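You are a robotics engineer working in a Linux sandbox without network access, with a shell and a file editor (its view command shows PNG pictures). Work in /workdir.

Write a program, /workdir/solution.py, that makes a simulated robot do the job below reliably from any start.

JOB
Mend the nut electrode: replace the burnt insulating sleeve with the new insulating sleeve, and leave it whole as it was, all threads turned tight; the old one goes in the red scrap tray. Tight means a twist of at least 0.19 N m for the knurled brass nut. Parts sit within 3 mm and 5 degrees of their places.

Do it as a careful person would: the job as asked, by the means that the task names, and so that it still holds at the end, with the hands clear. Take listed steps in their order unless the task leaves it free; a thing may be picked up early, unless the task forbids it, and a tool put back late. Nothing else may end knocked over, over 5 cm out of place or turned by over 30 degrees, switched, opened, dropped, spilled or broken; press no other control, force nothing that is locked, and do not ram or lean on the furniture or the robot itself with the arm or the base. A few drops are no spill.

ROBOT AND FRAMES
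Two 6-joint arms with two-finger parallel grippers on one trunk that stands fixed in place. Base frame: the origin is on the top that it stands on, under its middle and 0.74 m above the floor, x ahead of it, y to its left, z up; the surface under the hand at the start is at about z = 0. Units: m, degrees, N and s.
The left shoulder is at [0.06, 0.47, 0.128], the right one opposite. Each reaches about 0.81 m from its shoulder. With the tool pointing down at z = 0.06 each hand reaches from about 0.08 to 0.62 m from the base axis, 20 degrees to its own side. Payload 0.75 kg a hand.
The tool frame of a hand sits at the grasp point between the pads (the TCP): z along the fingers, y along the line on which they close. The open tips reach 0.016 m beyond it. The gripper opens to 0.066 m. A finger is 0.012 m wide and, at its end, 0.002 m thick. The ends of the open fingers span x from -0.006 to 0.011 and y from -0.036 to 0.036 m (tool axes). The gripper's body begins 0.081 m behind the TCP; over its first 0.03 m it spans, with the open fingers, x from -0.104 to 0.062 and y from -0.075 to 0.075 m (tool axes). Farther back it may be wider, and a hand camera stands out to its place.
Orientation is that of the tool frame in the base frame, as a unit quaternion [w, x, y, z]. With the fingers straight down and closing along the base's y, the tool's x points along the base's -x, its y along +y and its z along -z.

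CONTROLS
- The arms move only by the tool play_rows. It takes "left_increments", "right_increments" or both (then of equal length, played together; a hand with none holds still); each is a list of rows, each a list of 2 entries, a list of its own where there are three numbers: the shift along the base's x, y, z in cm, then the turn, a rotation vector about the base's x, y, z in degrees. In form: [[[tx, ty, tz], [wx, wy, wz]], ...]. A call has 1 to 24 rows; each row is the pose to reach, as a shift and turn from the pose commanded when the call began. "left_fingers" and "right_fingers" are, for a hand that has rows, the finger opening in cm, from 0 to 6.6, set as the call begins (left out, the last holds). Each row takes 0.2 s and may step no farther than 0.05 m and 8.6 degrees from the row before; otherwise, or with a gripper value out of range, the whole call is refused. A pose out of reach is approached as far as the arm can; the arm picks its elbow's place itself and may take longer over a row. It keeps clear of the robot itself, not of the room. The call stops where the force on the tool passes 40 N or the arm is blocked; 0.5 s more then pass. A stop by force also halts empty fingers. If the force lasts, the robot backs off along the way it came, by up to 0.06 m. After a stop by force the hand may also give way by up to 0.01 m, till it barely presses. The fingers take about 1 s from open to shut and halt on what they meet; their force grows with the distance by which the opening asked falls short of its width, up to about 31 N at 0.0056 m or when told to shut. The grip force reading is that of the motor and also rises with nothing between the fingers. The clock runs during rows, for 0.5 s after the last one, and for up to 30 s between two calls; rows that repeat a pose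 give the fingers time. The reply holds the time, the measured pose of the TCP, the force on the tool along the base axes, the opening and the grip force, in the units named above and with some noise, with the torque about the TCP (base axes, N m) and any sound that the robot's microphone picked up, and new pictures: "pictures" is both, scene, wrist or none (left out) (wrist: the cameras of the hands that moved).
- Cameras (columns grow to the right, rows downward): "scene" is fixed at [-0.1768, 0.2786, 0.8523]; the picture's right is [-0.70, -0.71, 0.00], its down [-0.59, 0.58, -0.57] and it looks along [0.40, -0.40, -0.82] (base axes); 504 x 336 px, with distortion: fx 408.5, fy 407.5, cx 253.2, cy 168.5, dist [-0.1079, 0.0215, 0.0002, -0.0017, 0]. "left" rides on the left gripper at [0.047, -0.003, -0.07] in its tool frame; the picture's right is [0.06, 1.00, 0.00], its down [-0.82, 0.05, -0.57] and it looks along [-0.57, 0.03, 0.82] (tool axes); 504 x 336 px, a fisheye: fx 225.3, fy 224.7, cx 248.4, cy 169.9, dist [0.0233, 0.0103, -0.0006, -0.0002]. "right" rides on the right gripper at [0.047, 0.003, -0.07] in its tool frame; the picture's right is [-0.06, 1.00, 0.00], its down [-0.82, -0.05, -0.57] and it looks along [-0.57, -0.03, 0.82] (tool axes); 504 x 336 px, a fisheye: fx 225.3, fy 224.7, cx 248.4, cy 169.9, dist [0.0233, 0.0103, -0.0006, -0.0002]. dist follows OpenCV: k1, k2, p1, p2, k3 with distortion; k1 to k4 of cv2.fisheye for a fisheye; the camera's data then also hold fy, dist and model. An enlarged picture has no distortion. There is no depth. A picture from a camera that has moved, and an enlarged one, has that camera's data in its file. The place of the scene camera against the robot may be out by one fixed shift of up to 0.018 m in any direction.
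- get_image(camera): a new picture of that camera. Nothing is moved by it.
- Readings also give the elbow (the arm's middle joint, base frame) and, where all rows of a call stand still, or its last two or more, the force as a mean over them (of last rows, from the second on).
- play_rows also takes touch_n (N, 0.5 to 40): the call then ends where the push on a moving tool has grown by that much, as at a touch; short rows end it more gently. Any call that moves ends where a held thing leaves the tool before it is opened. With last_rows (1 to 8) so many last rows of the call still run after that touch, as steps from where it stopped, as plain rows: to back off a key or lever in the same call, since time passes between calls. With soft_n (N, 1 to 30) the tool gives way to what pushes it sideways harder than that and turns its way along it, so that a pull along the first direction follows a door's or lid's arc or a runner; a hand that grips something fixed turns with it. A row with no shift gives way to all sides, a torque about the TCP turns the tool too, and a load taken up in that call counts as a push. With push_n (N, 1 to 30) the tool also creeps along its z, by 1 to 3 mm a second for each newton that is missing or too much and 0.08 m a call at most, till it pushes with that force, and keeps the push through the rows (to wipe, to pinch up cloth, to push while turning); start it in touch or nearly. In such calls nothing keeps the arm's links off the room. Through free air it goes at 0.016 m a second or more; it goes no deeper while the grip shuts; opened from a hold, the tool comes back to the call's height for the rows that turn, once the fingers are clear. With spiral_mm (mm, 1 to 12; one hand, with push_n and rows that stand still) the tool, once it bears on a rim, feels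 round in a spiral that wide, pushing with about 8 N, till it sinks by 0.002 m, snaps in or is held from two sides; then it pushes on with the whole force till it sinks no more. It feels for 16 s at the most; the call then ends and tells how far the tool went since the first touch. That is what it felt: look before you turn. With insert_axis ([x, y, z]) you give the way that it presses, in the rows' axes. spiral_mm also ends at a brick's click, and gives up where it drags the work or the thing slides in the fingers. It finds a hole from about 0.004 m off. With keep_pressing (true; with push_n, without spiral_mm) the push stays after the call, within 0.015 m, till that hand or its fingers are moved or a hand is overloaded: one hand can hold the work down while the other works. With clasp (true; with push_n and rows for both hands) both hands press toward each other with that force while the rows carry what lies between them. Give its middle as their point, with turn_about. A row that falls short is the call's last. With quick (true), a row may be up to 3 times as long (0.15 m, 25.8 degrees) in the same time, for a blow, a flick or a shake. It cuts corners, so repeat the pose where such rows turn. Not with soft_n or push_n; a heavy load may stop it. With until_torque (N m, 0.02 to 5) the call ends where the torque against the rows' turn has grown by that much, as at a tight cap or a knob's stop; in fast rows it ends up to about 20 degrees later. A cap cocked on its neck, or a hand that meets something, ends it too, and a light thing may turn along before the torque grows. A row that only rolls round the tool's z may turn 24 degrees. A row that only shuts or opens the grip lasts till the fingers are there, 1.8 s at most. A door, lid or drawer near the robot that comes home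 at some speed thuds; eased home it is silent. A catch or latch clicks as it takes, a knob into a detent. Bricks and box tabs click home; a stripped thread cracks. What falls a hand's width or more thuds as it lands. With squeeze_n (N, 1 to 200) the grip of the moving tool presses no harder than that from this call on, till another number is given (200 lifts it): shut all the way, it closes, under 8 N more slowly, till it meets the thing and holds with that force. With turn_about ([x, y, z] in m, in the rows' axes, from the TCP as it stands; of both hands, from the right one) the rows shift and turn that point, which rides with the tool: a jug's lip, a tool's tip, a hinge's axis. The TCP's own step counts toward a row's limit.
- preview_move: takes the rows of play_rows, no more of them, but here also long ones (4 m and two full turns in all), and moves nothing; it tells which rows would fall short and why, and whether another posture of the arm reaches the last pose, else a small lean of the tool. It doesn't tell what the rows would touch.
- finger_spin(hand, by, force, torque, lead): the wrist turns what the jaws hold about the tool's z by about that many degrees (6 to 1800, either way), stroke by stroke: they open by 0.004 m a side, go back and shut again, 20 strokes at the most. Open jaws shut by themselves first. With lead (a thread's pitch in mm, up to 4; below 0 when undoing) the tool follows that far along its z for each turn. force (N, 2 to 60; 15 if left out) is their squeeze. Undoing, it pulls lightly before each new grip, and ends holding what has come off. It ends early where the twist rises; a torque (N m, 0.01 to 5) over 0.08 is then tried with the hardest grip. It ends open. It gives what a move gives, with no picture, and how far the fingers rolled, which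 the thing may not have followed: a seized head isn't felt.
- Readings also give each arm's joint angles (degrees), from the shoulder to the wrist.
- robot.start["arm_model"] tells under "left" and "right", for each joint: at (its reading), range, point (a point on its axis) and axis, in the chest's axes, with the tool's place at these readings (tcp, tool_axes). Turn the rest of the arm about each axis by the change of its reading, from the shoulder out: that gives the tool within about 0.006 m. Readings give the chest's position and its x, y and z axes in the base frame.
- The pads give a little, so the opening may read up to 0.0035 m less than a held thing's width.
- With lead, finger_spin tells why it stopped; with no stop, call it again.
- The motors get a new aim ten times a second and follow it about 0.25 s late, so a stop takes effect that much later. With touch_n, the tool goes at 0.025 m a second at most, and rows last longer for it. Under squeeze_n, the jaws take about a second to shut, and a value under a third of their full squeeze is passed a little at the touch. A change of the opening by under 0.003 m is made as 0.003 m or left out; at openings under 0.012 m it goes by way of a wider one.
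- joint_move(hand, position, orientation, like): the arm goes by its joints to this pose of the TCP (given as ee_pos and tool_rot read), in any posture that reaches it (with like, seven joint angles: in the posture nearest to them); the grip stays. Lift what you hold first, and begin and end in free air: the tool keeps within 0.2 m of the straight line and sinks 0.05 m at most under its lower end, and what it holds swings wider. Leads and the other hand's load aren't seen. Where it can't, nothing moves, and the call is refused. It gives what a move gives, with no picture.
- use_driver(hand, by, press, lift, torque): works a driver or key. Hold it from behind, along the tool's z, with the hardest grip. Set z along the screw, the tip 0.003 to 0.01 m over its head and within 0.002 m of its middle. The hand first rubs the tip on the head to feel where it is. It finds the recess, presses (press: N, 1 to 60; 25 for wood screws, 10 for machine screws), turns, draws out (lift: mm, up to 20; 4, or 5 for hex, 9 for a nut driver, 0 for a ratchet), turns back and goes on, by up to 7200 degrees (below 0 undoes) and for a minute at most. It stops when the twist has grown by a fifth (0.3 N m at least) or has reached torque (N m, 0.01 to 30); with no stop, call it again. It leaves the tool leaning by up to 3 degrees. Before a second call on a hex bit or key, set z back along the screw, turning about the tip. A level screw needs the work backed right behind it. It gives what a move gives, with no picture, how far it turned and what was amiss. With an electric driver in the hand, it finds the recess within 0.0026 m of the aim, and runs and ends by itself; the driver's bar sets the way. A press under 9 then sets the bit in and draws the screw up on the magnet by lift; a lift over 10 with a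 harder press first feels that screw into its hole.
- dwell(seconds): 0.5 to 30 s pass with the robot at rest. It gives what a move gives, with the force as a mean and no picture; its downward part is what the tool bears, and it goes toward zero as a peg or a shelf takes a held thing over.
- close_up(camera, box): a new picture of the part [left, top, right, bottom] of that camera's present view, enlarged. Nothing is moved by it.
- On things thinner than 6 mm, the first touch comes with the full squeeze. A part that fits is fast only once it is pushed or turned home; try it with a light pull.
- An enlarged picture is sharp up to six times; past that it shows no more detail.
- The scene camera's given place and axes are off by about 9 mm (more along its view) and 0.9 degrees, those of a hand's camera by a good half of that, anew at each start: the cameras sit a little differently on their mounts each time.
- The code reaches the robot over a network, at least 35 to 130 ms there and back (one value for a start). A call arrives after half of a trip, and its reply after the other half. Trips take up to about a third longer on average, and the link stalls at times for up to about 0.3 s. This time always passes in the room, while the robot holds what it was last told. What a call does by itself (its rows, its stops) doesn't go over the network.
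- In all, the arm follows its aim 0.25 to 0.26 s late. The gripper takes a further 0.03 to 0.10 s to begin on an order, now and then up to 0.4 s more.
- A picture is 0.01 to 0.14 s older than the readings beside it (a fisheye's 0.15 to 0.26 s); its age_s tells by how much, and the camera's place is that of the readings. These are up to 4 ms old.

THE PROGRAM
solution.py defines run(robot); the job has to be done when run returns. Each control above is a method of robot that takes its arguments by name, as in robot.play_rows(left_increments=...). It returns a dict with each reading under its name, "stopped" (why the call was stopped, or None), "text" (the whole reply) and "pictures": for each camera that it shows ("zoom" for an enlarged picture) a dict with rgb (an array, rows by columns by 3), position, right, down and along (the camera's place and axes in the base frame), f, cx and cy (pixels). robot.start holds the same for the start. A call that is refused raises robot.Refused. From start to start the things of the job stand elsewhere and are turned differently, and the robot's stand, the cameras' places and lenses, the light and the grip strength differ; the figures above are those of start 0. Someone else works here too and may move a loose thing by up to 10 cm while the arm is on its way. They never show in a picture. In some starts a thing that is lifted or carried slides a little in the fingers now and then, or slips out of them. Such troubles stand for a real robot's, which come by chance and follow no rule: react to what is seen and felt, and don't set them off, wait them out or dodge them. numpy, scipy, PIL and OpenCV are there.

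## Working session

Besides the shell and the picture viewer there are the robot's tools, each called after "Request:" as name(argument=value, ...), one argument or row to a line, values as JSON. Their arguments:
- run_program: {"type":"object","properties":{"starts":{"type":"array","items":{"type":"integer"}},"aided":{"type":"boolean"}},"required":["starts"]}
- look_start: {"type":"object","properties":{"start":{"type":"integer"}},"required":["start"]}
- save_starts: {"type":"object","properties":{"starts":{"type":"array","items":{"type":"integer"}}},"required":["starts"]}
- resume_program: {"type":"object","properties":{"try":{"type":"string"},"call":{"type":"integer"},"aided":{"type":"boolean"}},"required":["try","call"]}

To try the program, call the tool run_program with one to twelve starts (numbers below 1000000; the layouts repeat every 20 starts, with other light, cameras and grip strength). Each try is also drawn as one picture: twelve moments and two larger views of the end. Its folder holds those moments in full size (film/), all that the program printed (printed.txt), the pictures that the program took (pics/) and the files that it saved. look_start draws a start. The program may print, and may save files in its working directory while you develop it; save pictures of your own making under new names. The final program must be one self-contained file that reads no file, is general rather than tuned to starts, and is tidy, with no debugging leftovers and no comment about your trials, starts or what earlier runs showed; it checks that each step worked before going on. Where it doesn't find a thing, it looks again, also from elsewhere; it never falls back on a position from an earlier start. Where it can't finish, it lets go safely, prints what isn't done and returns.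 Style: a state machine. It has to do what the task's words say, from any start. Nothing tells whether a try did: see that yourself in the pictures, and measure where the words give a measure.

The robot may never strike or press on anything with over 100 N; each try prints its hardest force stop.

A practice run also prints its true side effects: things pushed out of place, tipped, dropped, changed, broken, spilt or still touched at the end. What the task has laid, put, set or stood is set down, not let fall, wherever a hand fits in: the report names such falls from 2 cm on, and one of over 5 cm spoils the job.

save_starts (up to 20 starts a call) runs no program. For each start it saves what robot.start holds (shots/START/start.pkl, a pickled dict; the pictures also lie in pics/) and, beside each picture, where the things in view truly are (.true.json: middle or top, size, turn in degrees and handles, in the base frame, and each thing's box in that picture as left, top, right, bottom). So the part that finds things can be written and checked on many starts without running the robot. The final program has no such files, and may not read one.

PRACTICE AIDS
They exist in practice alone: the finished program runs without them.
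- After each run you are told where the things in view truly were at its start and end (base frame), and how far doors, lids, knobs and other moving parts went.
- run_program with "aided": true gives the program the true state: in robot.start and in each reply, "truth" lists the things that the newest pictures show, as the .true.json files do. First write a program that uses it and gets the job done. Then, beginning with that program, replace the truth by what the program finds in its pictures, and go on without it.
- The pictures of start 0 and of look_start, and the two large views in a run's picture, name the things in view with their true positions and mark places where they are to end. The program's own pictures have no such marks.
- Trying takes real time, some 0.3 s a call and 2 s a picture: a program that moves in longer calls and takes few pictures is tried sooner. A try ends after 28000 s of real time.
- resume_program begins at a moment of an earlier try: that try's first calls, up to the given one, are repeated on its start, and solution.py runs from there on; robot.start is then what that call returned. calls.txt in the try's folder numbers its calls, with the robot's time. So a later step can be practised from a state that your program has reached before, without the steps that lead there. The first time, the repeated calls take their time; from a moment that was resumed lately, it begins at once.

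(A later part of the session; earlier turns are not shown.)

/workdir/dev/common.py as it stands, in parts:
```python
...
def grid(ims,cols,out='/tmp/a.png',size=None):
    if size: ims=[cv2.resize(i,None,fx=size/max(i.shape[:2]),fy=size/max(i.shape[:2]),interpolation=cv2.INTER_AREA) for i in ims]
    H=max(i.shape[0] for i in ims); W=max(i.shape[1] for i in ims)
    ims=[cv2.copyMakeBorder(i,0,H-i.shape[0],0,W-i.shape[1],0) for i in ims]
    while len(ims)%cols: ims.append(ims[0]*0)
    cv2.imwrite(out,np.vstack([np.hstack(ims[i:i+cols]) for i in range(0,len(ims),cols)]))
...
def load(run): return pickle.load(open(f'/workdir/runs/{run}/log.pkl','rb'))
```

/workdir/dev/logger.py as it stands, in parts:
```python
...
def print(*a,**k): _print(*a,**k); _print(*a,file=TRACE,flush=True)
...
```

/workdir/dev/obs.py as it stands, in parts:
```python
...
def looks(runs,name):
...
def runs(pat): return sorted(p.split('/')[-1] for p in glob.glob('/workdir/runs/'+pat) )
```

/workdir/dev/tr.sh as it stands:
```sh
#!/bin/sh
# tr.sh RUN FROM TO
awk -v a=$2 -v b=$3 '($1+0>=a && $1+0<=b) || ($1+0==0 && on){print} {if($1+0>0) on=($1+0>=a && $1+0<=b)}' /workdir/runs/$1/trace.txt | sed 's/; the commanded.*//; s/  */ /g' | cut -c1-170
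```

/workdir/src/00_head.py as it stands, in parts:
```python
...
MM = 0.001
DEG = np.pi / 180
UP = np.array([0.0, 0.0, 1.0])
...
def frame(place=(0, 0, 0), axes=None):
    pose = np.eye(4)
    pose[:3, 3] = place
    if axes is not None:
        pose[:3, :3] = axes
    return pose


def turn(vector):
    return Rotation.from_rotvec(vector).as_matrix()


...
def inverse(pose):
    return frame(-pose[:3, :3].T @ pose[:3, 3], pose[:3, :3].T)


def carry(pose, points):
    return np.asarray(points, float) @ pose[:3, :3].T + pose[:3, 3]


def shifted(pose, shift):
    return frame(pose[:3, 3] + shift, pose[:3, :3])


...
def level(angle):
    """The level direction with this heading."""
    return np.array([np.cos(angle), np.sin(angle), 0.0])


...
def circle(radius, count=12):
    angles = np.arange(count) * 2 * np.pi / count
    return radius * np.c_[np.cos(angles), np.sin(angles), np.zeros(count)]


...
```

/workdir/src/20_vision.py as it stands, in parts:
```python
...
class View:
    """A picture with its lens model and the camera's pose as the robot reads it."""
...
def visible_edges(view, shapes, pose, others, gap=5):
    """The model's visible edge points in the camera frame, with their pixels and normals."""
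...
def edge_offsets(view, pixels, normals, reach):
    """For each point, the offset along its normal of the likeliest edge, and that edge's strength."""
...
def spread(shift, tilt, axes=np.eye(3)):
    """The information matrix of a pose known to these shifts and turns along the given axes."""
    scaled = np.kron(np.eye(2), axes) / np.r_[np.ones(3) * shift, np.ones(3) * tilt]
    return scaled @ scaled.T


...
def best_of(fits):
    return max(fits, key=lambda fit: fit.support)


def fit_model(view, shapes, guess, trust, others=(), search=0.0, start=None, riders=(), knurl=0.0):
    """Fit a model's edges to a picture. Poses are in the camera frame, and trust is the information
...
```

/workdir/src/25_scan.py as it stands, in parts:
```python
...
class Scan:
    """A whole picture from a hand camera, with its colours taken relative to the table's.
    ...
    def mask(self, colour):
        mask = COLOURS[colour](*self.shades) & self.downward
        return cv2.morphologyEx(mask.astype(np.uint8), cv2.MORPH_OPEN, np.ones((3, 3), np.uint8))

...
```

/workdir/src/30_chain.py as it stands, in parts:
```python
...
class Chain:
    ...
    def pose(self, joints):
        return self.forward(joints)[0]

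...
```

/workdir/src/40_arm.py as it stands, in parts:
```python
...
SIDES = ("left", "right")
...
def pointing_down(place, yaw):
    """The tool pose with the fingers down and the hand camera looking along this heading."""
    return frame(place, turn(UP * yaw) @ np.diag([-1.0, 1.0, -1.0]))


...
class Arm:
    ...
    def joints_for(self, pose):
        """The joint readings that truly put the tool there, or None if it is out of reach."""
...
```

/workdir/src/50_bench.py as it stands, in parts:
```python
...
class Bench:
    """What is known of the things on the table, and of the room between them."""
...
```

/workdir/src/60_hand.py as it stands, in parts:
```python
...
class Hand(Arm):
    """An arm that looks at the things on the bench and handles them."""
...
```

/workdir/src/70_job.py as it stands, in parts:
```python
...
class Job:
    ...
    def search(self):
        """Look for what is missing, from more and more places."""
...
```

View /workdir/runs/022_start121/film.png

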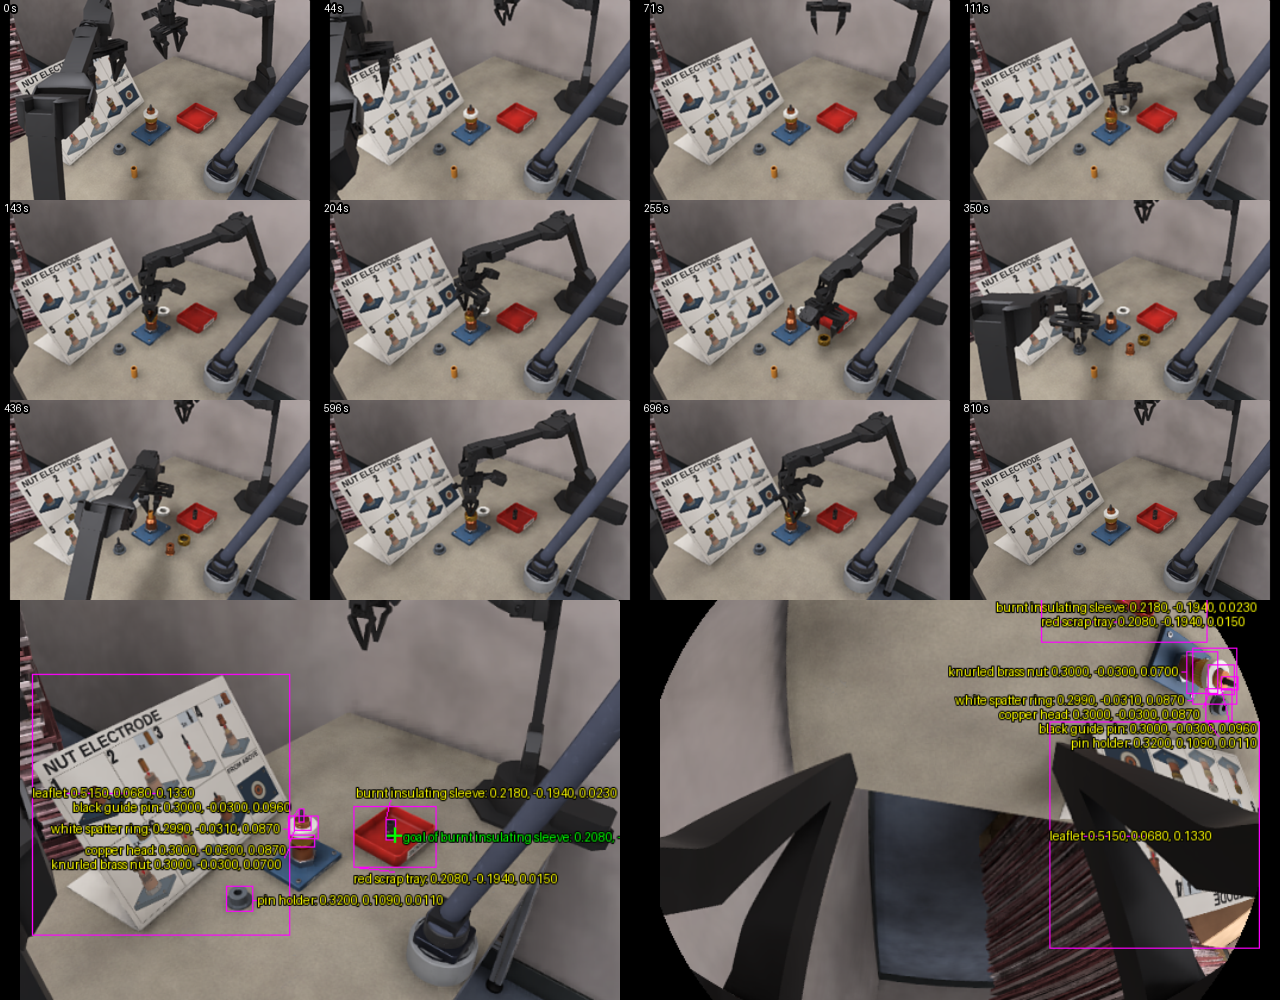

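```bash
cd /workdir && dev/tr.sh 021_start137 20 42 | head -30; dev/tr.sh 021_start137 275 325; python3 dev/h1.py '021_*'; cat dev/obs.py
```

```text
 20 see new sleeve 0.61 [-2.75 1.46 1.58 0.13 -0.01] at [505.91 307.86 1.58] T [0.129, -0.052] z0.0 tilt 0 yaw -131.0
 20 look for new sleeve [505.91 307.86] T [0.129, -0.052] z0.0 tilt 0 yaw -131.0
 24 == calibrate None t=41
 29 fingers right 0.98
 32 plate right 0.96 [-8.38 -8.44 -7.81 0.6 -2.52 3.73] E [302.88 22.94]
 34 plate right 0.98 [ 3.71 -3.63 -0.08 -0.07 0.84 0.77] E [302.72 22.14]
 36 plate right 0.96 [-2.46 -1.56 -1.44 0.27 -0.82 -0.88] E [299.67 20.25]
 42 == take_off spatter ring t=72
 275 see burnt sleeve held 0.95 [ 0.62 0.47 -0.13 0.27 -0.41] at [ 403.43 -243.81 44.12] T [0.403, -0.243] z0.045 tilt 0 yaw -121.0
 287 glide False 12 miss [1.92 1.76 5.53] push 13.2
 290 == pick_up new sleeve t=372
 293 heading -35 twist -15 gap 157 room gap 22 at [505.91 307.86 0. ]
 295 see new sleeve 0.20 [-6.31 7.58 -0.1 -0.1 0.11] at [499.6 315.44 -0.1 ] T [0.129, -0.052] z0.0 tilt 0 yaw -131.0
pick_up: the new sleeve isn't where it should be
 295 == recover new sleeve t=384
 296 == search new sleeve t=386
 299 see new sleeve 0.80 [-3.69 -9.82 0.4 0.01 -0.02] at [129.31 -50.84 0.4 ] T [0.129, -0.052] z0.0 tilt 0 yaw -131.0
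 299 look for new sleeve [129.31 -50.84] T [0.129, -0.052] z0.0 tilt 0 yaw -131.0
 299 == pick_up new sleeve t=389
 299 heading -97 twist -15 gap 30 room gap 135 at [129.31 -50.84 0. ]
 302 see new sleeve 0.98 [ 0.34 -0.82 0.86 -0.17 0.2 ] at [129.65 -51.66 0.86] T [0.129, -0.052] z0.0 tilt 0 yaw -131.0
 308 glide True 6 miss [ 0.71 -0.56 0.8 ] push 1.1
 309 shut new sleeve 16.7 hold [ 3.92 0. 43.23] j [ 81.34 40.36 63.83 2.32 76.8 -13.83]
 310 == fit new sleeve t=405
 310 heading -62 twist 0 gap -11 room gap 46 at [300.79 20.43 50. ]
 313 plate left 0.93 [-0.14 -0.02 -0.38 -0.08 -0.24 -0.15] E [300.94 20.43]
 314 see new sleeve held 0.98 [ 0.15 0.4 1.7 0.21 -0.57] at [301.62 21.56 84.44] T [0.3, 0.021] z0.084 tilt 1 yaw -96.0
 324 glide False 10 miss [0.38 0.23 6.02] push 8.0
021_start130 187 lift_clear copper head slid [-0.6 -0.3 11.2] tilt 1 -> 0 z 0.07 open 27.2 t 265.3
021_start130 197 park copper head slid [-2.6 -3.9 -1.2] tilt 0 -> 10 z 0.086 open 26.0 t 277.2
021_start131 61 lift_clear spatter ring slid [ 1.6 -0.4 18.9] tilt 1 -> 0 z 0.08 open 25.8 t 95.3
021_start133 232 holster guide pin slid [ 0.6 -0.   2.3] tilt 1 -> 1 z 0.068 open 7.5 t 321.6
021_start133 374 fit copper head slid [-1.3  0.9 -2.6] tilt 0 -> 0 z 0.137 open 26.2 t 494.6
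021_start134 293 pick_up copper head MOVED [0.15, 0.012, 0.017] -> [0.099, 0.065, 0.017] tilt 0 last seen 292 t 383.4
021_start137 294 pick_up leaflet MOVED [0.485, 0.126, 0.133] -> [0.543, 0.158, 0.133] tilt 0 last seen 293 t 384.5
exec(open('/workdir/dev/common.py').read())
TRUE={'burnt sleeve':'burnt insulating sleeve','new sleeve':'new insulating sleeve','guide pin':'black guide pin','copper head':'copper head','brass nut':'knurled brass nut','spatter ring':'white spatter ring','pin holder':'pin holder','scrap tray':'red scrap tray'}
B=Bench(); TH={t.name:t for t in B.things}
def looks(runs,name):
    for run in runs:
        L=load(run); T={}
        for i,(n,k,r,pre) in enumerate(L):
            for t in r.get('truth',[]): T[t['name']]=t
            if n=='close_up' and pre['note'].get('look')==name:
                s=k['camera']; h=pre[s]; back=inverse(h['camera']); tool=inverse(h['mount'])
                others=[(TH[m].shapes,back@p) for m,p in pre['placed'].items() if m not in(name,'scrap tray')]+[(finger_shapes(h['opening']),tool),(BASE,back@pre['E'])]
                if h['load'] not in (None,name): others.append((TH[h['load']].shapes,tool@h['hold']))
                yield dict(run=run,i=i,view=View(r['pictures']['zoom']),guess0=pre['note']['guess'],back=back,others=others,held=h['load']==name,truth=T.get(TRUE[name]),state=pre['state'],h=h,E=pre['E'])
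def runs(pat): return sorted(p.split('/')[-1] for p in glob.glob('/workdir/runs/'+pat) )
```

```bash
cd /workdir && cat > /tmp/q.py <<'E'
exec(open('/workdir/dev/obs.py').read())
L=load('021_start137')
for i in range(288,299):
    n,k,r,pre=L[i]
    t=[t for t in r.get('truth',[]) if t['name']=='leaflet']
    print(i,n,r.get('time'),r.get('left_ee_pos'),r.get('left_wrist_force'),t and (t[0]['centre'],t[0]['yaw'],t[0].get('size')), r.get('stopped'))
print(t)
ims=[]
for i in (19,20,295,298):
    n,k,r,pre=L[i]
    for p in r['pictures'].values(): ims.append(np.asarray(p['rgb'])[:,:,::-1]); print(i,n)
grid(ims,2,size=504)
E
python3 /tmp/q.py
```

```text
288 play_rows 369.2 [0.405, 0.375, 0.3197] [-0.2, -0.3, 0.1] ([0.485, 0.126, 0.133], -97.0, [0.42, 0.193, 0.265]) None
289 play_rows 370.4 [0.4051, 0.375, 0.3197] [-0.6, 0.0, -0.7] ([0.485, 0.126, 0.133], -97.0, [0.42, 0.193, 0.265]) None
290 play_rows 371.6 [0.4051, 0.375, 0.3196] [-0.2, -0.3, 0.2] ([0.485, 0.126, 0.133], -97.0, [0.42, 0.193, 0.265]) None
291 play_rows 374.7 [0.4051, 0.375, 0.3196] [-0.1, -0.2, -0.4] ([0.485, 0.126, 0.133], -97.0, [0.42, 0.193, 0.265]) None
292 play_rows 376.5 [0.4051, 0.375, 0.3196] [0.7, 0.0, 0.5] ([0.485, 0.126, 0.133], -97.0, [0.42, 0.193, 0.265]) None
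293 play_rows 379.9 [0.1965, 0.1741, 0.3197] [1.9, -2.8, 1.8] ([0.485, 0.126, 0.133], -97.0, [0.42, 0.193, 0.265]) None
294 play_rows 384.5 [0.507, 0.3062, 0.0742] [-3.9, 0.6, 4.7] ([0.543, 0.158, 0.133], -120.0, [0.42, 0.193, 0.265]) None
295 close_up None None None ([0.543, 0.158, 0.133], -120.0, [0.42, 0.193, 0.265]) None
296 play_rows 385.9 [0.5074, 0.3072, 0.0783] [0.0, -0.3, -1.7] ([0.543, 0.158, 0.133], -120.0, [0.42, 0.193, 0.265]) None
297 play_rows 389.1 [0.3664, 0.3574, 0.3205] [1.2, 0.3, -1.8] ([0.543, 0.158, 0.133], -120.0, [0.42, 0.193, 0.265]) None
298 get_image None None None ([0.543, 0.158, 0.133], -120.0, [0.42, 0.193, 0.265]) None
[{'name': 'leaflet', 'centre': [0.543, 0.158, 0.133], 'size': [0.42, 0.193, 0.265], 'yaw': -120.0, 'tilt': 0, 'foot_top_z': [0.0, 0.265]}]
19 close_up
20 close_up
295 close_up
298 get_image
```

View /tmp/a.png

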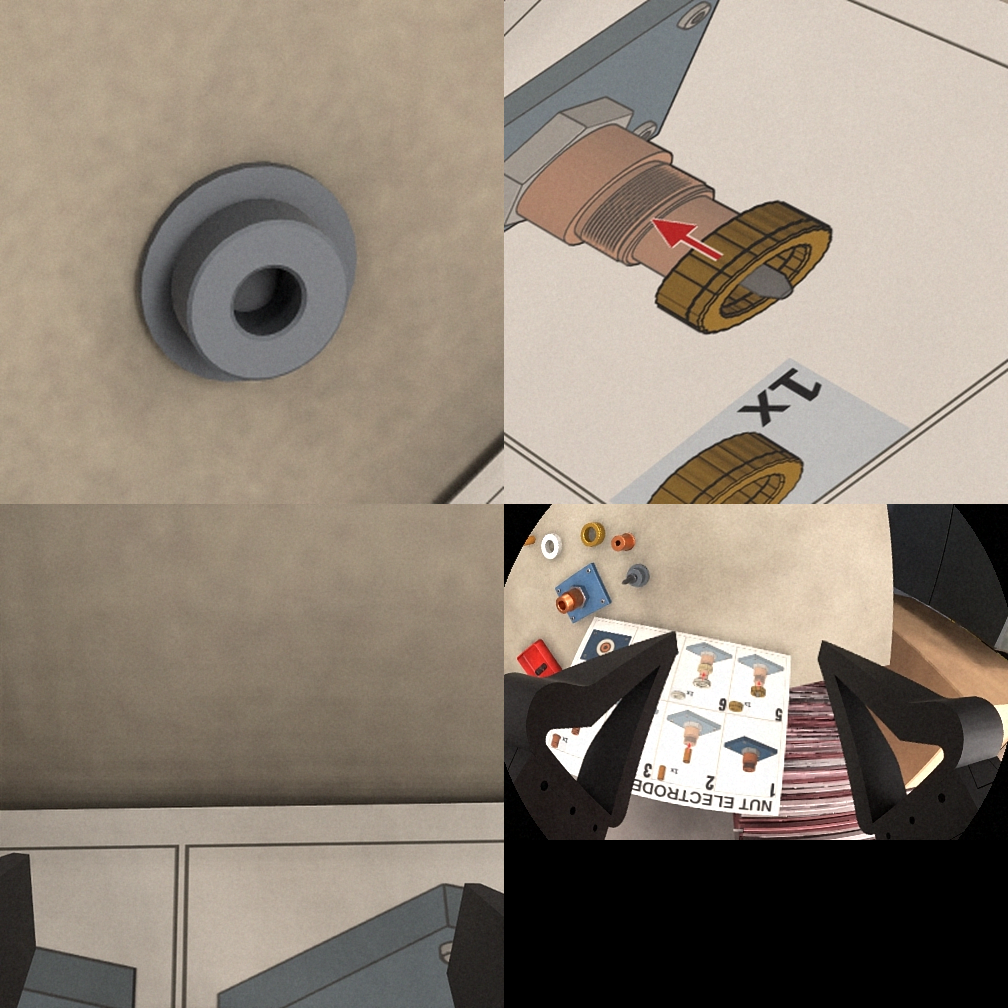

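```bash
cd /workdir && cat dev/t1.py; cat > /tmp/q.py <<'E'
exec(open('/workdir/dev/obs.py').read())
L=load('021_start137'); ims=[]
for i,(n,k,r,pre) in enumerate(L[:45]):
    if n=='get_image':
        s=k['camera']; sc=Scan(View(r['pictures'][s]),pre[s]['camera'],pre[s]['tint'])
        im=sc.view.rgb[:,:,::-1].copy(); m=sc.mask('table')>0
        im[m]=im[m]*[0.5,1,0.5]; cv2.putText(im,str(i),(5,20),0,0.7,(0,255,255)); ims.append(im)
grid(ims,3,size=504)
E
python3 /tmp/q.py
```

```text
exec(open('dev/common.py').read())
ims=[]
for run in sys.argv[1:]:
    L=pickle.load(open(glob.glob(f'runs/{run}/**/log.pkl',recursive=True)[0],'rb'))
    for i,(n,k,r,pre) in enumerate(L):
        if n=='get_image':
            s=k['camera']; v=View(r['pictures'][s]); sc=Scan(v,pre[s]['camera'],pre[s]['tint'])
            im=v.rgb[:,:,::-1].copy(); m=sc.mask('red'); 
            cs,_=cv2.findContours(m,cv2.RETR_LIST,cv2.CHAIN_APPROX_NONE); cv2.drawContours(im,cs,-1,(0,255,0),1)
            cv2.putText(im,f'{run} {i} {s}',(5,15),0,0.5,(255,0,255))
            if s=='right': ims.append(im)
            for b in sc.blobs('red'):
                print(run,i,s,'area %.4f'%b.area(.015),'bord %.2f'%b.bordered,b.rectangle(.015))
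grid(ims,4)
```

View /tmp/a.png

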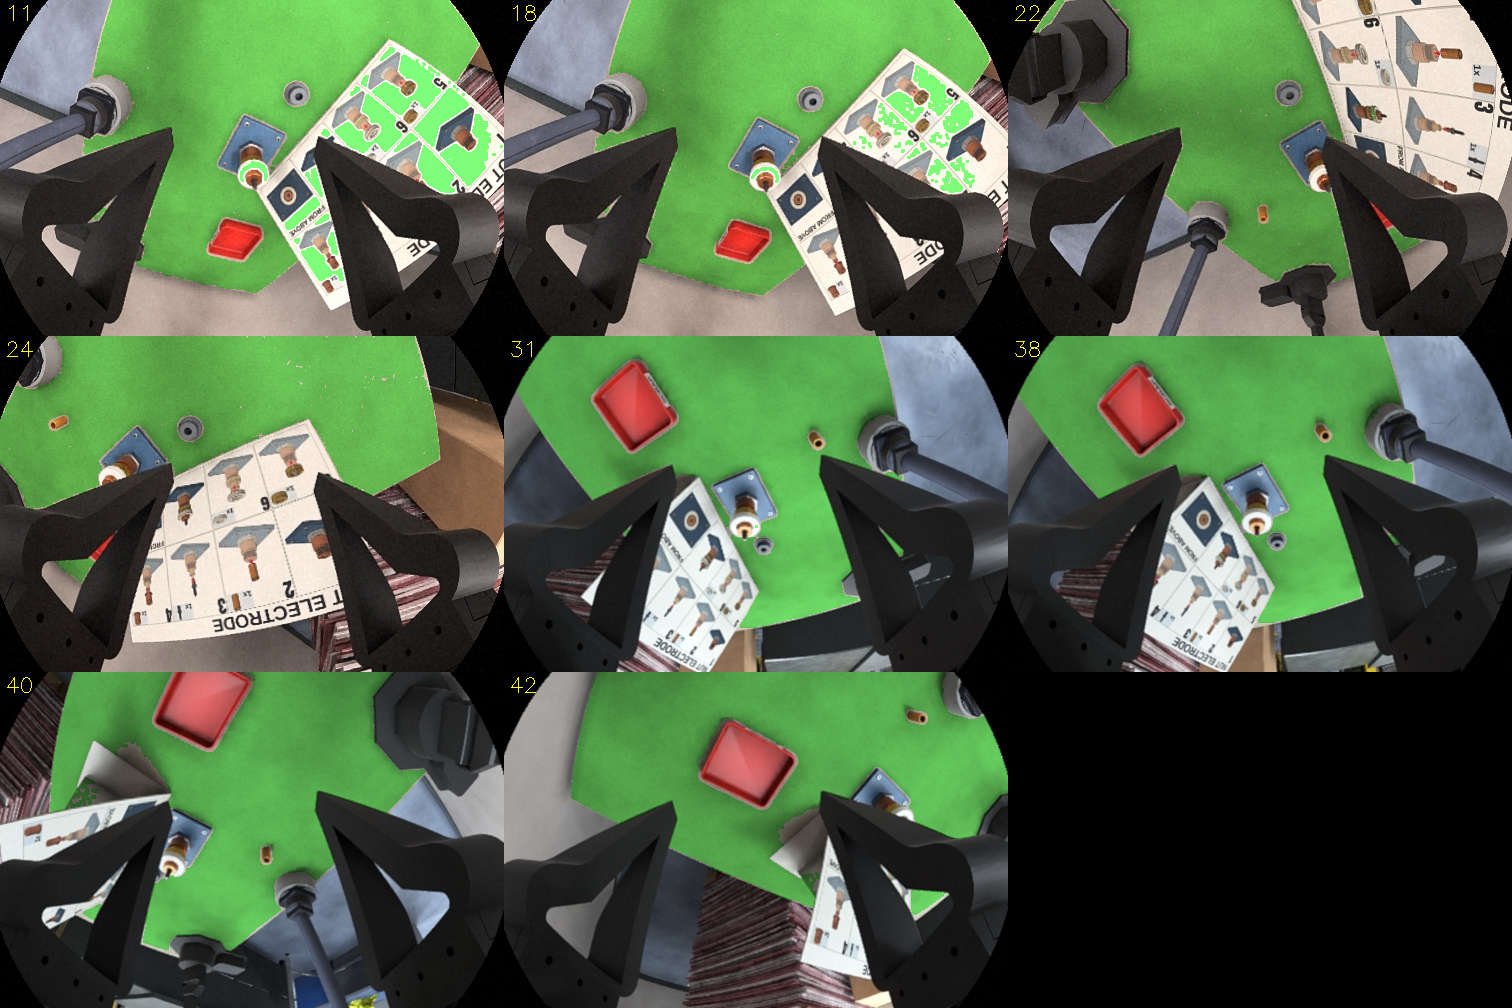

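```bash
cd /workdir && cat > dev/t4.py <<'E'
exec(open('/workdir/dev/obs.py').read())
from scipy.spatial import Delaunay
def leaflet_mask(sc,t,grow=0):
    R=turn(UP*t['yaw']*DEG); c=np.r_[t['centre'][:2],0]
    pts=[(x,y,z) for x in(-.21,.21) for y,z in((-.0965,0),(.0965,0),(0.0,.265),(0.06,.265),(-0.06,.265))]
    return pts,R,c
for run in runs(sys.argv[1]):
    L=load(run); T={}; out=[]
    for i,(n,k,r,pre) in enumerate(L):
        for t in r.get('truth',[]): T[t['name']]=t
        if n=='get_image' and pre['state'] in('calibrate','search'):
            s=k['camera']; sc=Scan(View(r['pictures'][s]),pre[s]['camera'],pre[s]['tint'])
            m=sc.mask('table'); cnt,lab,st,_=cv2.connectedComponentsWithStats(m,connectivity=4)
            big=np.argmax(st[1:,4])+1; li=sc.shades[0]
            o=[(int(st[j,4]),round(float(np.median(li[lab==j])),2)) for j in range(1,cnt) if st[j,4]>150 and j!=big and np.median(li[lab==j])>0.12]
            out.append('%s%d med %d p99.5 %.2f %s'%(s[0],i,np.median(sc.view.rgb[lab==big][:,0]),np.percentile(li[lab==big],99.5),o[:4] if o else ''))
    print(run,' | '.join(out))
E
python3 dev/t4.py '021_*' | cut -c1-520
```

```text
021_start121 l11 med 150 p99.5 0.17  | l18 med 161 p99.5 0.18  | l22 med 152 p99.5 0.20  | l24 med 160 p99.5 0.13  | r31 med 186 p99.5 0.17 [(212, 0.44)] | r38 med 201 p99.5 0.19 [(253, 0.36), (1235, 0.36), (256, 0.36), (371, 0.36)] | r40 med 186 p99.5 0.19 [(2259, 0.42), (179, 0.41), (1099, 0.44)] | r42 med 181 p99.5 0.18 
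021_start122 l11 med 155 p99.5 0.19  | l18 med 154 p99.5 0.19  | l22 med 161 p99.5 0.19  | l24 med 153 p99.5 0.15  | r31 med 166 p99.5 0.21  | r38 med 161 p99.5 0.21  | r40 med 156 p99.5 0.18 [(230, 0.18)] | r42 med 164 p99.5 0.20 [(417, 0.14)]
021_start124 l11 med 193 p99.5 0.17  | l18 med 199 p99.5 0.17  | l22 med 192 p99.5 0.15  | l24 med 188 p99.5 0.17  | r33 med 166 p99.5 0.19  | r40 med 175 p99.5 0.20  | r42 med 172 p99.5 0.23 [(151, 0.2)] | r44 med 152 p99.5 0.22 
021_start126 l11 med 213 p99.5 0.23 [(1156, 0.32), (1004, 0.32), (180, 0.32), (2896, 0.33)] | l18 med 215 p99.5 0.24 [(1846, 0.32), (1671, 0.32), (165, 0.32), (3052, 0.33)] | l22 med 196 p99.5 0.23  | l24 med 217 p99.5 0.14 [(155, 0.32)] | r31 med 194 p99.5 0.29  | r38 med 213 p99.5 0.29 [(503, 0.34), (1018, 0.33), (265, 0.34)] | r40 med 214 p99.5 0.29 [(283, 0.36), (452, 0.34)] | r42 med 212 p99.5 0.22 [(151, 0.36), (433, 0.34)]
021_start127 l11 med 180 p99.5 0.18  | l18 med 168 p99.5 0.18  | l22 med 183 p99.5 0.19  | l24 med 182 p99.5 0.15  | r31 med 180 p99.5 0.20  | r38 med 174 p99.5 0.23  | r40 med 174 p99.5 0.20  | r42 med 184 p99.5 0.24 [(361, 0.28)]
021_start128 l11 med 178 p99.5 0.19  | l18 med 184 p99.5 0.19  | l22 med 174 p99.5 0.20  | l24 med 181 p99.5 0.15  | r31 med 193 p99.5 0.17 [(510, 0.38), (154, 0.4), (445, 0.38), (686, 0.38)] | r38 med 171 p99.5 0.17  | r40 med 161 p99.5 0.20  | r42 med 164 p99.5 0.17 
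021_start130 l11 med 187 p99.5 0.20 [(171, 0.47)] | l18 med 172 p99.5 0.19  | l22 med 197 p99.5 0.23  | l24 med 189 p99.5 0.15  | r31 med 153 p99.5 0.19  | r38 med 150 p99.5 0.18  | r40 med 154 p99.5 0.22  | r42 med 159 p99.5 0.15 
021_start131 l11 med 157 p99.5 0.16  | l18 med 172 p99.5 0.17  | l22 med 160 p99.5 0.22  | l24 med 157 p99.5 0.12  | r31 med 149 p99.5 0.18  | r38 med 136 p99.5 0.18  | r40 med 144 p99.5 0.17 [(388, 0.13)] | r42 med 147 p99.5 0.18 [(232, 0.16)] | l67 med 166 p99.5 0.17  | l70 med 171 p99.5 0.17  | l73 med 145 p99.5 0.22  | l76 med 161 p99.5 0.12  | l79 med 164 p99.5 0.11  | l82 med 152 p99.5 0.16  | l86 med 156 p99.5 0.22  | l89 med 166 p99.5 0.14  | r95 med 160 p99.5 0.17  | r98 med 153 p99.5 0.17  | r101 med 158 
021_start132 l11 med 170 p99.5 0.20  | l18 med 180 p99.5 0.20  | l22 med 170 p99.5 0.18  | l24 med 178 p99.5 0.16  | r31 med 209 p99.5 0.29  | r38 med 191 p99.5 0.28  | r40 med 182 p99.5 0.25  | r42 med 186 p99.5 0.27  | l241 med 185 p99.5 0.19  | l303 med 195 p99.5 0.22 
021_start133 l11 med 176 p99.5 0.17  | l18 med 184 p99.5 0.17  | l22 med 206 p99.5 0.13 [(462, 0.39), (299, 0.38)] | l24 med 200 p99.5 0.12  | r31 med 156 p99.5 0.34  | r38 med 166 p99.5 0.34  | r40 med 158 p99.5 0.26  | r42 med 146 p99.5 0.21 
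021_start134 l11 med 176 p99.5 0.17  | l18 med 180 p99.5 0.16  | l22 med 157 p99.5 0.19  | l24 med 177 p99.5 0.11  | r31 med 159 p99.5 0.23  | r38 med 154 p99.5 0.24  | r40 med 151 p99.5 0.15  | r42 med 138 p99.5 0.31 [(1659, 0.19)]
021_start137 l11 med 209 p99.5 0.21 [(1825, 0.36), (1278, 0.36), (1667, 0.36), (1614, 0.35)] | l18 med 201 p99.5 0.20 [(860, 0.38), (568, 0.38), (603, 0.39), (336, 0.38)] | l22 med 170 p99.5 0.24 [(266, 0.15)] | l24 med 197 p99.5 0.12  | r31 med 176 p99.5 0.24  | r38 med 170 p99.5 0.24  | r40 med 170 p99.5 0.20 [(167, 0.18)] | r42 med 165 p99.5 0.21 [(560, 0.26)] | l298 med 214 p99.5 0.14 [(173, 0.32), (1718, 0.34), (1664, 0.34), (580, 0.34)]
```

```bash
cd /workdir && cat > /tmp/q.py <<'E'
exec(open('/workdir/dev/obs.py').read())
for run,a,b,nm in (('021_start131',52,65,'white spatter ring'),('021_start130',180,199,'copper head')):
    L=load(run)
    for i in range(a,b):
        n,k,r,pre=L[i]
        s=[s for s in SIDES if s+'_increments' in k or k.get('camera')==s or k.get('hand')==s][0]
        t=[t for t in r.get('truth',[]) if t['name']==nm]
        print(i,n,pre['state'],r.get('time'),r.get(s+'_ee_pos'),r.get(s+'_wrist_force'),r.get(s+'_gripper_width'),r.get(s+'_finger_force'),t and (t[0]['foot_top_z'][0],t[0]['tilt']), r.get('stopped'))
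print(load('021_start131')[61][2]['text'])
E
python3 /tmp/q.py
```

```text
52 play_rows take_off 86.2 [0.2999, 0.0163, 0.1075] [-1.1, -1.1, 2.3] 0.0661 0.1 (0.08, 0) None
53 play_rows take_off 87.2 [0.2996, 0.0168, 0.1039] [-0.7, -0.6, 2.1] 0.0661 0.0 (0.08, 0) None
54 play_rows take_off 88.2 [0.2996, 0.0168, 0.1011] [0.7, -1.2, 1.3] 0.0661 0.1 (0.08, 0) None
55 play_rows take_off 89.5 [0.2992, 0.0181, 0.0987] [-2.5, 5.9, 0.3] 0.0509 32.9 (0.08, 0) None
56 close_up lift_clear None None None None None (0.08, 0) None
57 play_rows lift_clear 90.8 [0.2995, 0.0171, 0.1038] [-3.1, 6.4, -1.6] 0.0509 32.4 (0.085, 0) None
58 play_rows lift_clear 91.8 [0.2995, 0.0174, 0.107] [-2.8, 5.8, -2.2] 0.0509 32.7 (0.088, 1) None
59 play_rows lift_clear 92.8 [0.2994, 0.0176, 0.1118] [-3.0, 6.3, -1.2] 0.0509 32.9 (0.093, 1) None
60 play_rows lift_clear 93.7 [0.2989, 0.0185, 0.1124] [3.7, -7.0, 0.3] 0.0509 32.9 (0.094, 1) None
61 play_rows lift_clear 95.3 [0.3001, 0.0169, 0.1183] [0.9, -0.7, -1.2] 0.0258 33.0 (0.08, 0) stopped in row 2 (left hand): the held thing left the tool; the commanded pose is now the measured one
62 play_rows recover 96.3 [0.3, 0.0169, 0.1183] [0.2, -0.5, -0.2] 0.0258 32.9 (0.08, 0) None
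63 play_rows recover 97.3 [0.3001, 0.0156, 0.1677] [0.4, -0.5, -1.9] 0.0 20.1 (0.08, 0) stopped in row 3 (left hand): the held thing left the tool; the commanded pose is now the measured one
64 play_rows recover 98.3 [0.3007, 0.0143, 0.1761] [-1.1, 2.7, -2.8] 0.0 20.8 (0.08, 0) None
180 play_rows take_off 258.4 [0.3112, 0.0256, 0.1114] [-2.2, 1.8, 0.7] 0.0505 0.1 (0.07, 0) None
181 play_rows take_off 259.4 [0.3107, 0.0264, 0.1079] [-1.9, 2.8, 0.2] 0.0505 0.1 (0.07, 0) None
182 play_rows take_off 260.4 [0.3106, 0.028, 0.1016] [0.7, -1.8, 2.0] 0.0505 0.0 (0.07, 0) None
183 play_rows take_off 261.8 [0.3102, 0.0286, 0.0987] [1.3, -1.0, 5.0] 0.0262 26.0 (0.07, 0) None
184 close_up lift_clear None None None None None (0.07, 0) None
185 play_rows lift_clear 263.3 [0.3097, 0.0302, 0.1006] [-0.2, -0.2, -3.4] 0.0262 26.4 (0.072, 1) None
186 play_rows lift_clear 264.3 [0.3095, 0.0302, 0.1045] [0.4, -1.3, -3.5] 0.0262 25.9 (0.076, 1) None
187 play_rows lift_clear 265.3 [0.3105, 0.0288, 0.1097] [-0.2, -1.7, -2.1] 0.0272 0.1 (0.07, 0) None
188 play_rows lift_clear 266.3 [0.3099, 0.0294, 0.1133] [-0.1, 0.5, -4.7] 0.0262 25.8 (0.073, 0) None
189 play_rows lift_clear 267.3 [0.3099, 0.0294, 0.1188] [0.6, -0.6, -3.5] 0.0262 25.9 (0.079, 0) None
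190 play_rows lift_clear 268.3 [0.3099, 0.0297, 0.1232] [0.2, -1.0, -3.3] 0.0262 26.3 (0.083, 0) None
191 play_rows lift_clear 269.3 [0.3104, 0.0291, 0.1283] [-0.1, 0.2, -3.5] 0.0262 26.5 (0.088, 0) None
192 play_rows lift_clear 270.3 [0.3105, 0.0288, 0.1335] [-0.6, -0.1, -3.1] 0.0262 25.9 (0.094, 0) None
193 play_rows lift_clear 271.3 [0.3103, 0.0292, 0.1371] [0.2, 0.0, -5.0] 0.0262 26.2 (0.097, 0) None
194 play_rows lift_clear 272.3 [0.31, 0.0293, 0.1423] [1.8, -1.4, -2.4] 0.0262 25.8 (0.102, 0) None
195 play_rows lift_clear 273.3 [0.3101, 0.0291, 0.1472] [-0.3, 0.1, -4.9] 0.0262 26.4 (0.107, 0) None
196 play_rows lift_clear 274.3 [0.31, 0.0297, 0.1599] [-3.0, 5.4, -3.2] 0.0262 25.8 (0.12, 0) None
197 play_rows park 277.2 [0.2737, 0.2077, 0.1289] [3.1, -4.3, -1.3] 0.026 25.9 (0.086, 10) None
198 play_rows park 278.8 [0.2729, 0.2101, 0.0494] [-0.1, -1.4, 1.3] 0.026 26.2 (0.006, 10) None
time: 95.3
left_ee_pos: [0.3001, 0.0169, 0.1183]
left_tool_rot: [-0.017, 0.499, 0.866, -0.008]
left_wrist_force: [0.9, -0.7, -1.2]
left_torque: [-0.02, -0.06, 0.0]
left_gripper_width: 0.0258
left_finger_force: 33.0
left_joint angles: [61.4, 34.2, 0.0, 60.6, 1.9, 86.4, 1.3]
left_elbow: [0.1639, 0.2789, 0.3428]
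right_ee_pos: [0.4029, -0.3775, 0.3236]
right_tool_rot: [-0.014, -0.118, 0.992, 0.049]
right_wrist_force: [-1.2, 0.1, -1.1]
right_torque: [0.07, -0.01, 0.01]
right_gripper_width: 0.0661
right_finger_force: 0.0
right_joint angles: [11.8, 2.9, 0.0, 68.1, 6.2, 110.1, 0.3]
right_elbow: [0.1329, -0.455, 0.425]
left joints allow a turn about the tool's z of: [170.0, -170.0]
chest position: [-0.0002, -0.0, 0.1277]
chest axes: [[1.0, 0.0, 0.0], [0.0, 1.0, 0.0], [0.0, 0.0, 1.0]]
stopped in row 2 (left hand): the held thing left the tool; the commanded pose is now the measured one
```

```bash
cd /workdir && cat > /tmp/q.py <<'E'
exec(open('/workdir/dev/obs.py').read())
L=load('021_start121')
class R: start=L[0][2]
b=Bench(); h=Hand(R,'left',b)
print(h.chain.limits/DEG)
for slant,z in((45,0.017),(-45,0.04),(-35,0.017),(55,0.04)):
  print('slant',slant)
  for reach in (0.25,0.3,0.35,0.4,0.45,0.5,0.55):
    p=h.chain.shoulder*[1,1,0]+level(-60*DEG)*reach+UP*z; o=[]
    for tw in range(0,181,20):
        t=pointing_down(p,(-60+tw)*DEG)@frame(axes=turn([0,-slant*DEG,0]))
        q=h.joints_for(t); q2=h.joints_for(shifted(t,UP*0.055))
        o.append('      -      ' if q is None or q2 is None else '%3.0f,%4.0f,%3.0f '%(q[1]/DEG,q[3]/DEG,q[4]/DEG))
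    print(reach,'|'.join(o))
E
python3 /tmp/q.py
```

```text
[[-175.  175.]
 [-104.   70.]
 [   2.  178.]
 [-175.  175.]
 [-105.  126.]
 [-175.  175.]]
slant 45
0.25       -      |      -      | -3, -81, 43 |  3, -62, 53 |  9, -48, 62 | 15, -37, 71 | 19, -27, 78 | 22, -18, 84 | 25,  -9, 88 |      -      
0.3  -5,   0,-21 | -2,-118, 28 |  3, -84, 40 |  9, -64, 52 | 15, -50, 63 | 20, -38, 73 | 25, -28, 82 | 29, -19, 89 | 31, -10, 94 |      -      
0.35   2,   0,-18 |  4,-117, 25 |  9, -84, 38 | 14, -64, 51 | 21, -50, 64 | 26, -39, 76 | 32, -29, 86 | 36, -20, 95 | 39, -10,100 |      -      
0.4   9,   0,-14 | 10,-112, 22 | 14, -81, 37 | 20, -63, 52 | 27, -50, 66 | 33, -39, 79 | 39, -30, 91 | 44, -21,102 | 48, -11,109 |      -      
0.45  15,   0, -9 | 16,-102, 20 | 20, -76, 37 | 26, -60, 53 | 33, -49, 69 | 40, -40, 84 | 48, -31, 98 | 55, -23,111 |      -      |      -      
0.5  21,   0, -4 | 23, -89, 19 | 27, -70, 37 | 33, -57, 55 | 41, -48, 72 | 50, -40, 90 | 61, -33,108 |      -      |      -      |      -      
0.55  28,  -0,  1 | 29, -73, 19 | 34, -63, 38 | 41, -54, 58 | 50, -46, 77 | 64, -41, 99 |      -      |      -      |      -      |      -      
slant -45
0.25  22,  -0, 93 | 22,   9, 92 | 19,  18, 88 | 16,  27, 82 | 11,  36, 74 |  5,  46, 66 | -2,  58, 56 |-10,  73, 45 |-19,  95, 29 |      -      
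0.3  30,  -0, 99 | 29,  10, 97 | 26,  19, 92 | 22,  28, 85 | 17,  38, 76 | 11,  48, 66 |  4,  60, 54 | -3,  77, 41 | -9, 103, 25 |      -      
0.35  38,  -0,106 | 37,  10,103 | 34,  20, 98 | 29,  29, 89 | 24,  39, 79 | 17,  49, 67 | 11,  61, 54 |  4,  77, 39 | -1, 104, 23 |      -      
0.4  47,  -0,114 | 46,  11,112 | 42,  21,104 | 37,  30, 94 | 30,  39, 82 | 24,  49, 68 | 17,  60, 54 | 11,  75, 38 |  6,  99, 21 |      -      
0.45       -      |      -      | 53,  23,114 | 46,  32,101 | 38,  39, 86 | 31,  48, 71 | 23,  58, 55 | 17,  71, 38 | 13,  91, 20 |      -      
0.5       -      |      -      |      -      | 59,  34,110 | 48,  40, 92 | 38,  47, 74 | 30,  55, 56 | 24,  66, 38 | 19,  79, 19 |      -      
0.55       -      |      -      |      -      |      -      | 62,  41,102 | 48,  46, 79 | 38,  52, 59 | 31,  60, 40 | 26,  65, 21 |      -      
slant -35
0.25  19,  -0, 80 | 18,   8, 79 | 16,  16, 76 | 13,  24, 70 |  9,  33, 64 |  4,  42, 55 | -2,  53, 46 | -8,  66, 35 |-14,  82, 20 |      -      
0.3  26,  -0, 85 | 25,   8, 84 | 23,  17, 80 | 20,  25, 74 | 15,  33, 66 | 10,  43, 56 |  5,  53, 45 | -1,  66, 33 | -5,  83, 18 |      -      
0.35  33,  -0, 92 | 32,   9, 90 | 30,  17, 85 | 26,  25, 78 | 22,  33, 69 | 17,  42, 58 | 11,  52, 46 |  6,  64, 32 |  2,  77, 17 |      -      
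0.4  42,  -0, 99 | 41,   9, 97 | 38,  17, 92 | 34,  25, 83 | 29,  33, 72 | 23,  41, 60 | 18,  50, 47 | 13,  59, 32 |  9,  66, 17 |      -      
0.45  53,  -0,110 | 52,  10,107 | 48,  18,100 | 42,  26, 89 | 36,  33, 77 | 30,  40, 64 | 24,  47, 49 | 19,  53, 34 | 16,  55, 18 |      -      
0.5       -      |      -      | 63,  20,113 | 53,  26, 98 | 45,  32, 83 | 38,  38, 68 | 32,  44, 52 | 26,  48, 37 | 23,  44, 21 |      -      
0.55       -      |      -      |      -      |      -      | 58,  32, 93 | 47,  37, 74 | 40,  40, 57 | 34,  42, 40 | 30,  35, 25 |      -      
slant 55
0.25       -      |      -      | -3, -83, 54 |  5, -64, 63 | 11, -51, 72 | 17, -39, 81 | 22, -29, 89 | 26, -20, 95 | 28, -10,100 |      -      
0.3  -7,   0,-33 | -4,-123, 40 |  3, -89, 51 | 10, -68, 62 | 16, -53, 73 | 23, -42, 83 | 28, -32, 93 | 32, -22,101 | 35, -11,106 |      -      
0.35   0,   0,-30 |  3,-126, 36 |  8, -92, 48 | 15, -70, 61 | 22, -55, 73 | 28, -43, 86 | 35, -33, 97 | 40, -23,107 | 43, -12,113 |      -      
0.4   7,   0,-27 |  9,-125, 33 | 14, -91, 46 | 20, -70, 60 | 28, -56, 74 | 35, -45, 89 | 42, -35,102 | 48, -25,114 |      -      |      -      
0.45  13,   0,-22 | 15,-122, 30 | 19, -89, 44 | 26, -69, 60 | 34, -56, 76 | 43, -46, 92 | 52, -38,109 |      -      |      -      |      -      
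0.5  19,   0,-17 | 21,-116, 26 | 26, -85, 43 | 33, -67, 60 | 42, -56, 79 | 52, -47, 98 |      -      |      -      |      -      |      -      
0.55  25,   0,-12 | 27,-106, 24 | 32, -80, 42 | 40, -65, 62 | 51, -55, 82 |      -      |      -      |      -      |      -      |      -      
```

```bash
cd /workdir && cp -r src dev/old/src_021 && cat > /tmp/q.py <<'E'
import re,glob,collections,numpy as np
D=collections.defaultdict(list)
for f in glob.glob('/workdir/runs/02[12]_*/trace.txt')+glob.glob('/workdir/runs/019_*/trace.txt'):
    st=None
    for l in open(f):
        m=re.search(r'== (\w+)',l)
        if m: st=m.group(1)
        m=re.search(r'see (\w+ \w+) (held)? (\d\.\d\d)',l)
        if m: D[m.group(1),m.group(2) or '',st].append(float(m.group(3)))
for k in sorted(D): v=np.sort(D[k]); print(k,len(v),v[:5],'med',np.median(v))
E
python3 /tmp/q.py; cat > /tmp/q.py <<'E'
exec(open('/workdir/dev/obs.py').read())
L=load('021_start121')
class R: start=L[0][2]
h=Hand(R,'left',Bench())
print(carry(inverse(h.chain.tool),h.chain.points)*1000)
E
python3 /tmp/q.py
```

```text
('brass nut', '', 'fit') 13 [0.54 0.63 0.65 0.65 0.78] med 0.79
('brass nut', '', 'park') 16 [0.72 0.73 0.76 0.77 0.78] med 0.84
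('brass nut', '', 'pick_up') 14 [0.71 0.76 0.78 0.8  0.8 ] med 0.81
('brass nut', '', 'tighten') 11 [0.77 0.78 0.78 0.79 0.82] med 0.83
('brass nut', '', 'unscrew') 24 [0.21 0.21 0.22 0.23 0.61] med 0.675
('brass nut', 'held', 'fit') 13 [0.69 0.71 0.71 0.74 0.85] med 0.86
('brass nut', 'held', 'lift_clear') 16 [0.69 0.69 0.72 0.72 0.74] med 0.865
('brass nut', 'held', 'park') 16 [0.66 0.7  0.73 0.74 0.76] med 0.885
('burnt sleeve', '', 'take_off') 14 [0.61 0.68 0.72 0.79 0.8 ] med 0.85
('burnt sleeve', 'held', 'lift_clear') 4 [0.68 0.76 0.84 0.85] med 0.8
('burnt sleeve', 'held', 'scrap') 14 [0.79 0.82 0.88 0.94 0.94] med 0.96
('copper head', '', 'fit') 13 [0.82 0.84 0.87 0.89 0.89] med 0.9
('copper head', '', 'park') 14 [0.81 0.83 0.86 0.88 0.88] med 0.905
('copper head', '', 'pick_up') 15 [0.81 0.84 0.86 0.86 0.86] med 0.87
('copper head', '', 'take_off') 16 [0.8  0.85 0.87 0.88 0.88] med 0.9
('copper head', 'held', 'fit') 13 [0.88 0.89 0.91 0.93 0.94] med 0.95
('copper head', 'held', 'lift_clear') 16 [0.86 0.86 0.88 0.88 0.89] med 0.92
('copper head', 'held', 'park') 24 [0.28 0.29 0.29 0.29 0.3 ] med 0.89
('guide pin', '', 'fit') 13 [0.81 0.81 0.81 0.9  0.92] med 0.97
('guide pin', '', 'holster') 14 [0.81 0.85 0.87 0.87 0.88] med 0.915
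('guide pin', '', 'park') 1 [0.9] med 0.9
('guide pin', '', 'pick_up') 14 [0.89 0.92 0.93 0.93 0.93] med 0.945
('guide pin', '', 'take_off') 14 [0.87 0.91 0.91 0.93 0.94] med 0.955
('guide pin', 'held', 'fit') 13 [0.84 0.84 0.84 0.87 0.89] med 0.94
('guide pin', 'held', 'holster') 14 [0.8  0.82 0.82 0.86 0.87] med 0.915
('guide pin', 'held', 'lift_clear') 14 [0.83 0.84 0.85 0.87 0.89] med 0.925
('guide pin', 'held', 'park') 1 [0.82] med 0.82
('new sleeve', '', 'calibrate') 18 [0.61 0.86 0.89 0.89 0.9 ] med 0.92
('new sleeve', '', 'fit') 14 [0.77 0.89 0.89 0.92 0.93] med 0.935
('new sleeve', '', 'pick_up') 22 [0.2  0.47 0.91 0.92 0.94] med 0.98
('new sleeve', '', 'search') 2 [0.8  0.86] med 0.8300000000000001
('new sleeve', 'held', 'fit') 14 [0.77 0.8  0.83 0.91 0.92] med 0.975
('pin holder', '', 'calibrate') 18 [0.58 0.64 0.71 0.73 0.74] med 0.91
('pin holder', '', 'holster') 21 [0.38 0.57 0.61 0.62 0.64] med 0.96
('pin holder', '', 'search') 1 [0.94] med 0.94
('spatter ring', '', 'fit') 4 [0.94 0.97 0.99 0.99] med 0.98
('spatter ring', '', 'park') 17 [0.93 0.94 0.94 0.95 0.95] med 0.96
('spatter ring', '', 'pick_up') 4 [0.95 0.97 0.97 0.98] med 0.97
('spatter ring', '', 'search') 16 [0.   0.14 0.15 0.17 0.19] med 0.4
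('spatter ring', '', 'take_off') 18 [0.87 0.88 0.92 0.92 0.94] med 0.98
('spatter ring', 'held', 'fit') 4 [0.93 0.95 0.95 0.98] med 0.95
('spatter ring', 'held', 'lift_clear') 18 [0.91 0.93 0.94 0.95 0.95] med 0.96
('spatter ring', 'held', 'park') 17 [0.9  0.91 0.91 0.91 0.94] med 0.96
[[ 275.826  354.307  200.529]
 [ 276.451  355.065  152.539]
 [ 174.756  224.469 -104.702]
 [  58.201   74.808 -168.096]
 [  -0.125   -0.021 -199.844]
 [  -0.076    0.012  -95.021]]
```

```bash
cd /workdir && cat dev/v1.py; cat > dev/v3.py <<'E'
# draw the lowest-support fits of a thing, found edges green, others red
exec(open('/workdir/dev/obs.py').read())
name=sys.argv[2]; th=TH[name]; res=[]
def marks(view,shapes,pose,others,knurl=0):
    im=view.rgb[:,:,::-1].copy()
    pts,px,nr,_=visible_edges(view,shapes,pose,others)
    slack=max(1.2,knurl*view.f[0]/np.linalg.norm(pose[:3,3]))
    off,st=edge_offsets(view,px,nr,max(2,1.67*slack))
    for p,o,s in zip(px,off,st): cv2.circle(im,(int(p[0]*16),int(p[1]*16)),14,(0,255,0) if abs(o)<slack and s>0.015 else (0,0,255) if s>0.015 else (255,0,255),-1,cv2.LINE_AA,4)
    return im
for o in looks(runs(sys.argv[1]),name):
    if len(sys.argv)>3 and o['state'] not in sys.argv[3:]: continue
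    g=o['guess0']; back=o['back']
    f=best_of(fit_model(o['view'],th.shapes,back@g,spread([.012,.012,.003],1*DEG,back[:3,:3]),o['others'],0.012 if name=='pin holder' else 0.002,back@shifted(g,UP*r*MM),knurl=th.knurl) for r in(-4,0,4))
    if f.support>0.45: res.append((f.support,o,f))
res.sort(key=lambda r:r[0]); ims=[]
for s,o,f in res[:6]:
    im=marks(o['view'],th.shapes,f.pose,o['others'],th.knurl); cv2.putText(im,'%s %d %s %.2f'%(o['run'],o['i'],o['state'],s),(5,15),0,0.5,(255,255,0)); ims.append(im)
grid(ims,3)
E
python3 dev/v3.py '021_*' 'brass nut' fit unscrew
```

```text
exec(open('/workdir/dev/obs.py').read())
name=sys.argv[2]; ims=[]
for o in list(looks(runs(sys.argv[1]),name))[int(sys.argv[3])::int(sys.argv[4])][:12]:
    g=o['guess0'].copy(); g[2,3]=o['truth']['foot_top_z'][0]
    f=fit_model(o['view'],TH[name].shapes,o['back']@g,spread([4*MM,4*MM,.3*MM],1*DEG,o['back'][:3,:3]),o['others'],4*MM)
    im=draw(o['view'],[(TH[name].shapes,f.pose)],1,o['others']); cv2.putText(im,'%s %d %.2f'%(o['run'],o['i'],f.support),(5,15),0,0.5,(255,0,255)); ims.append(im)
grid(ims,4)
```

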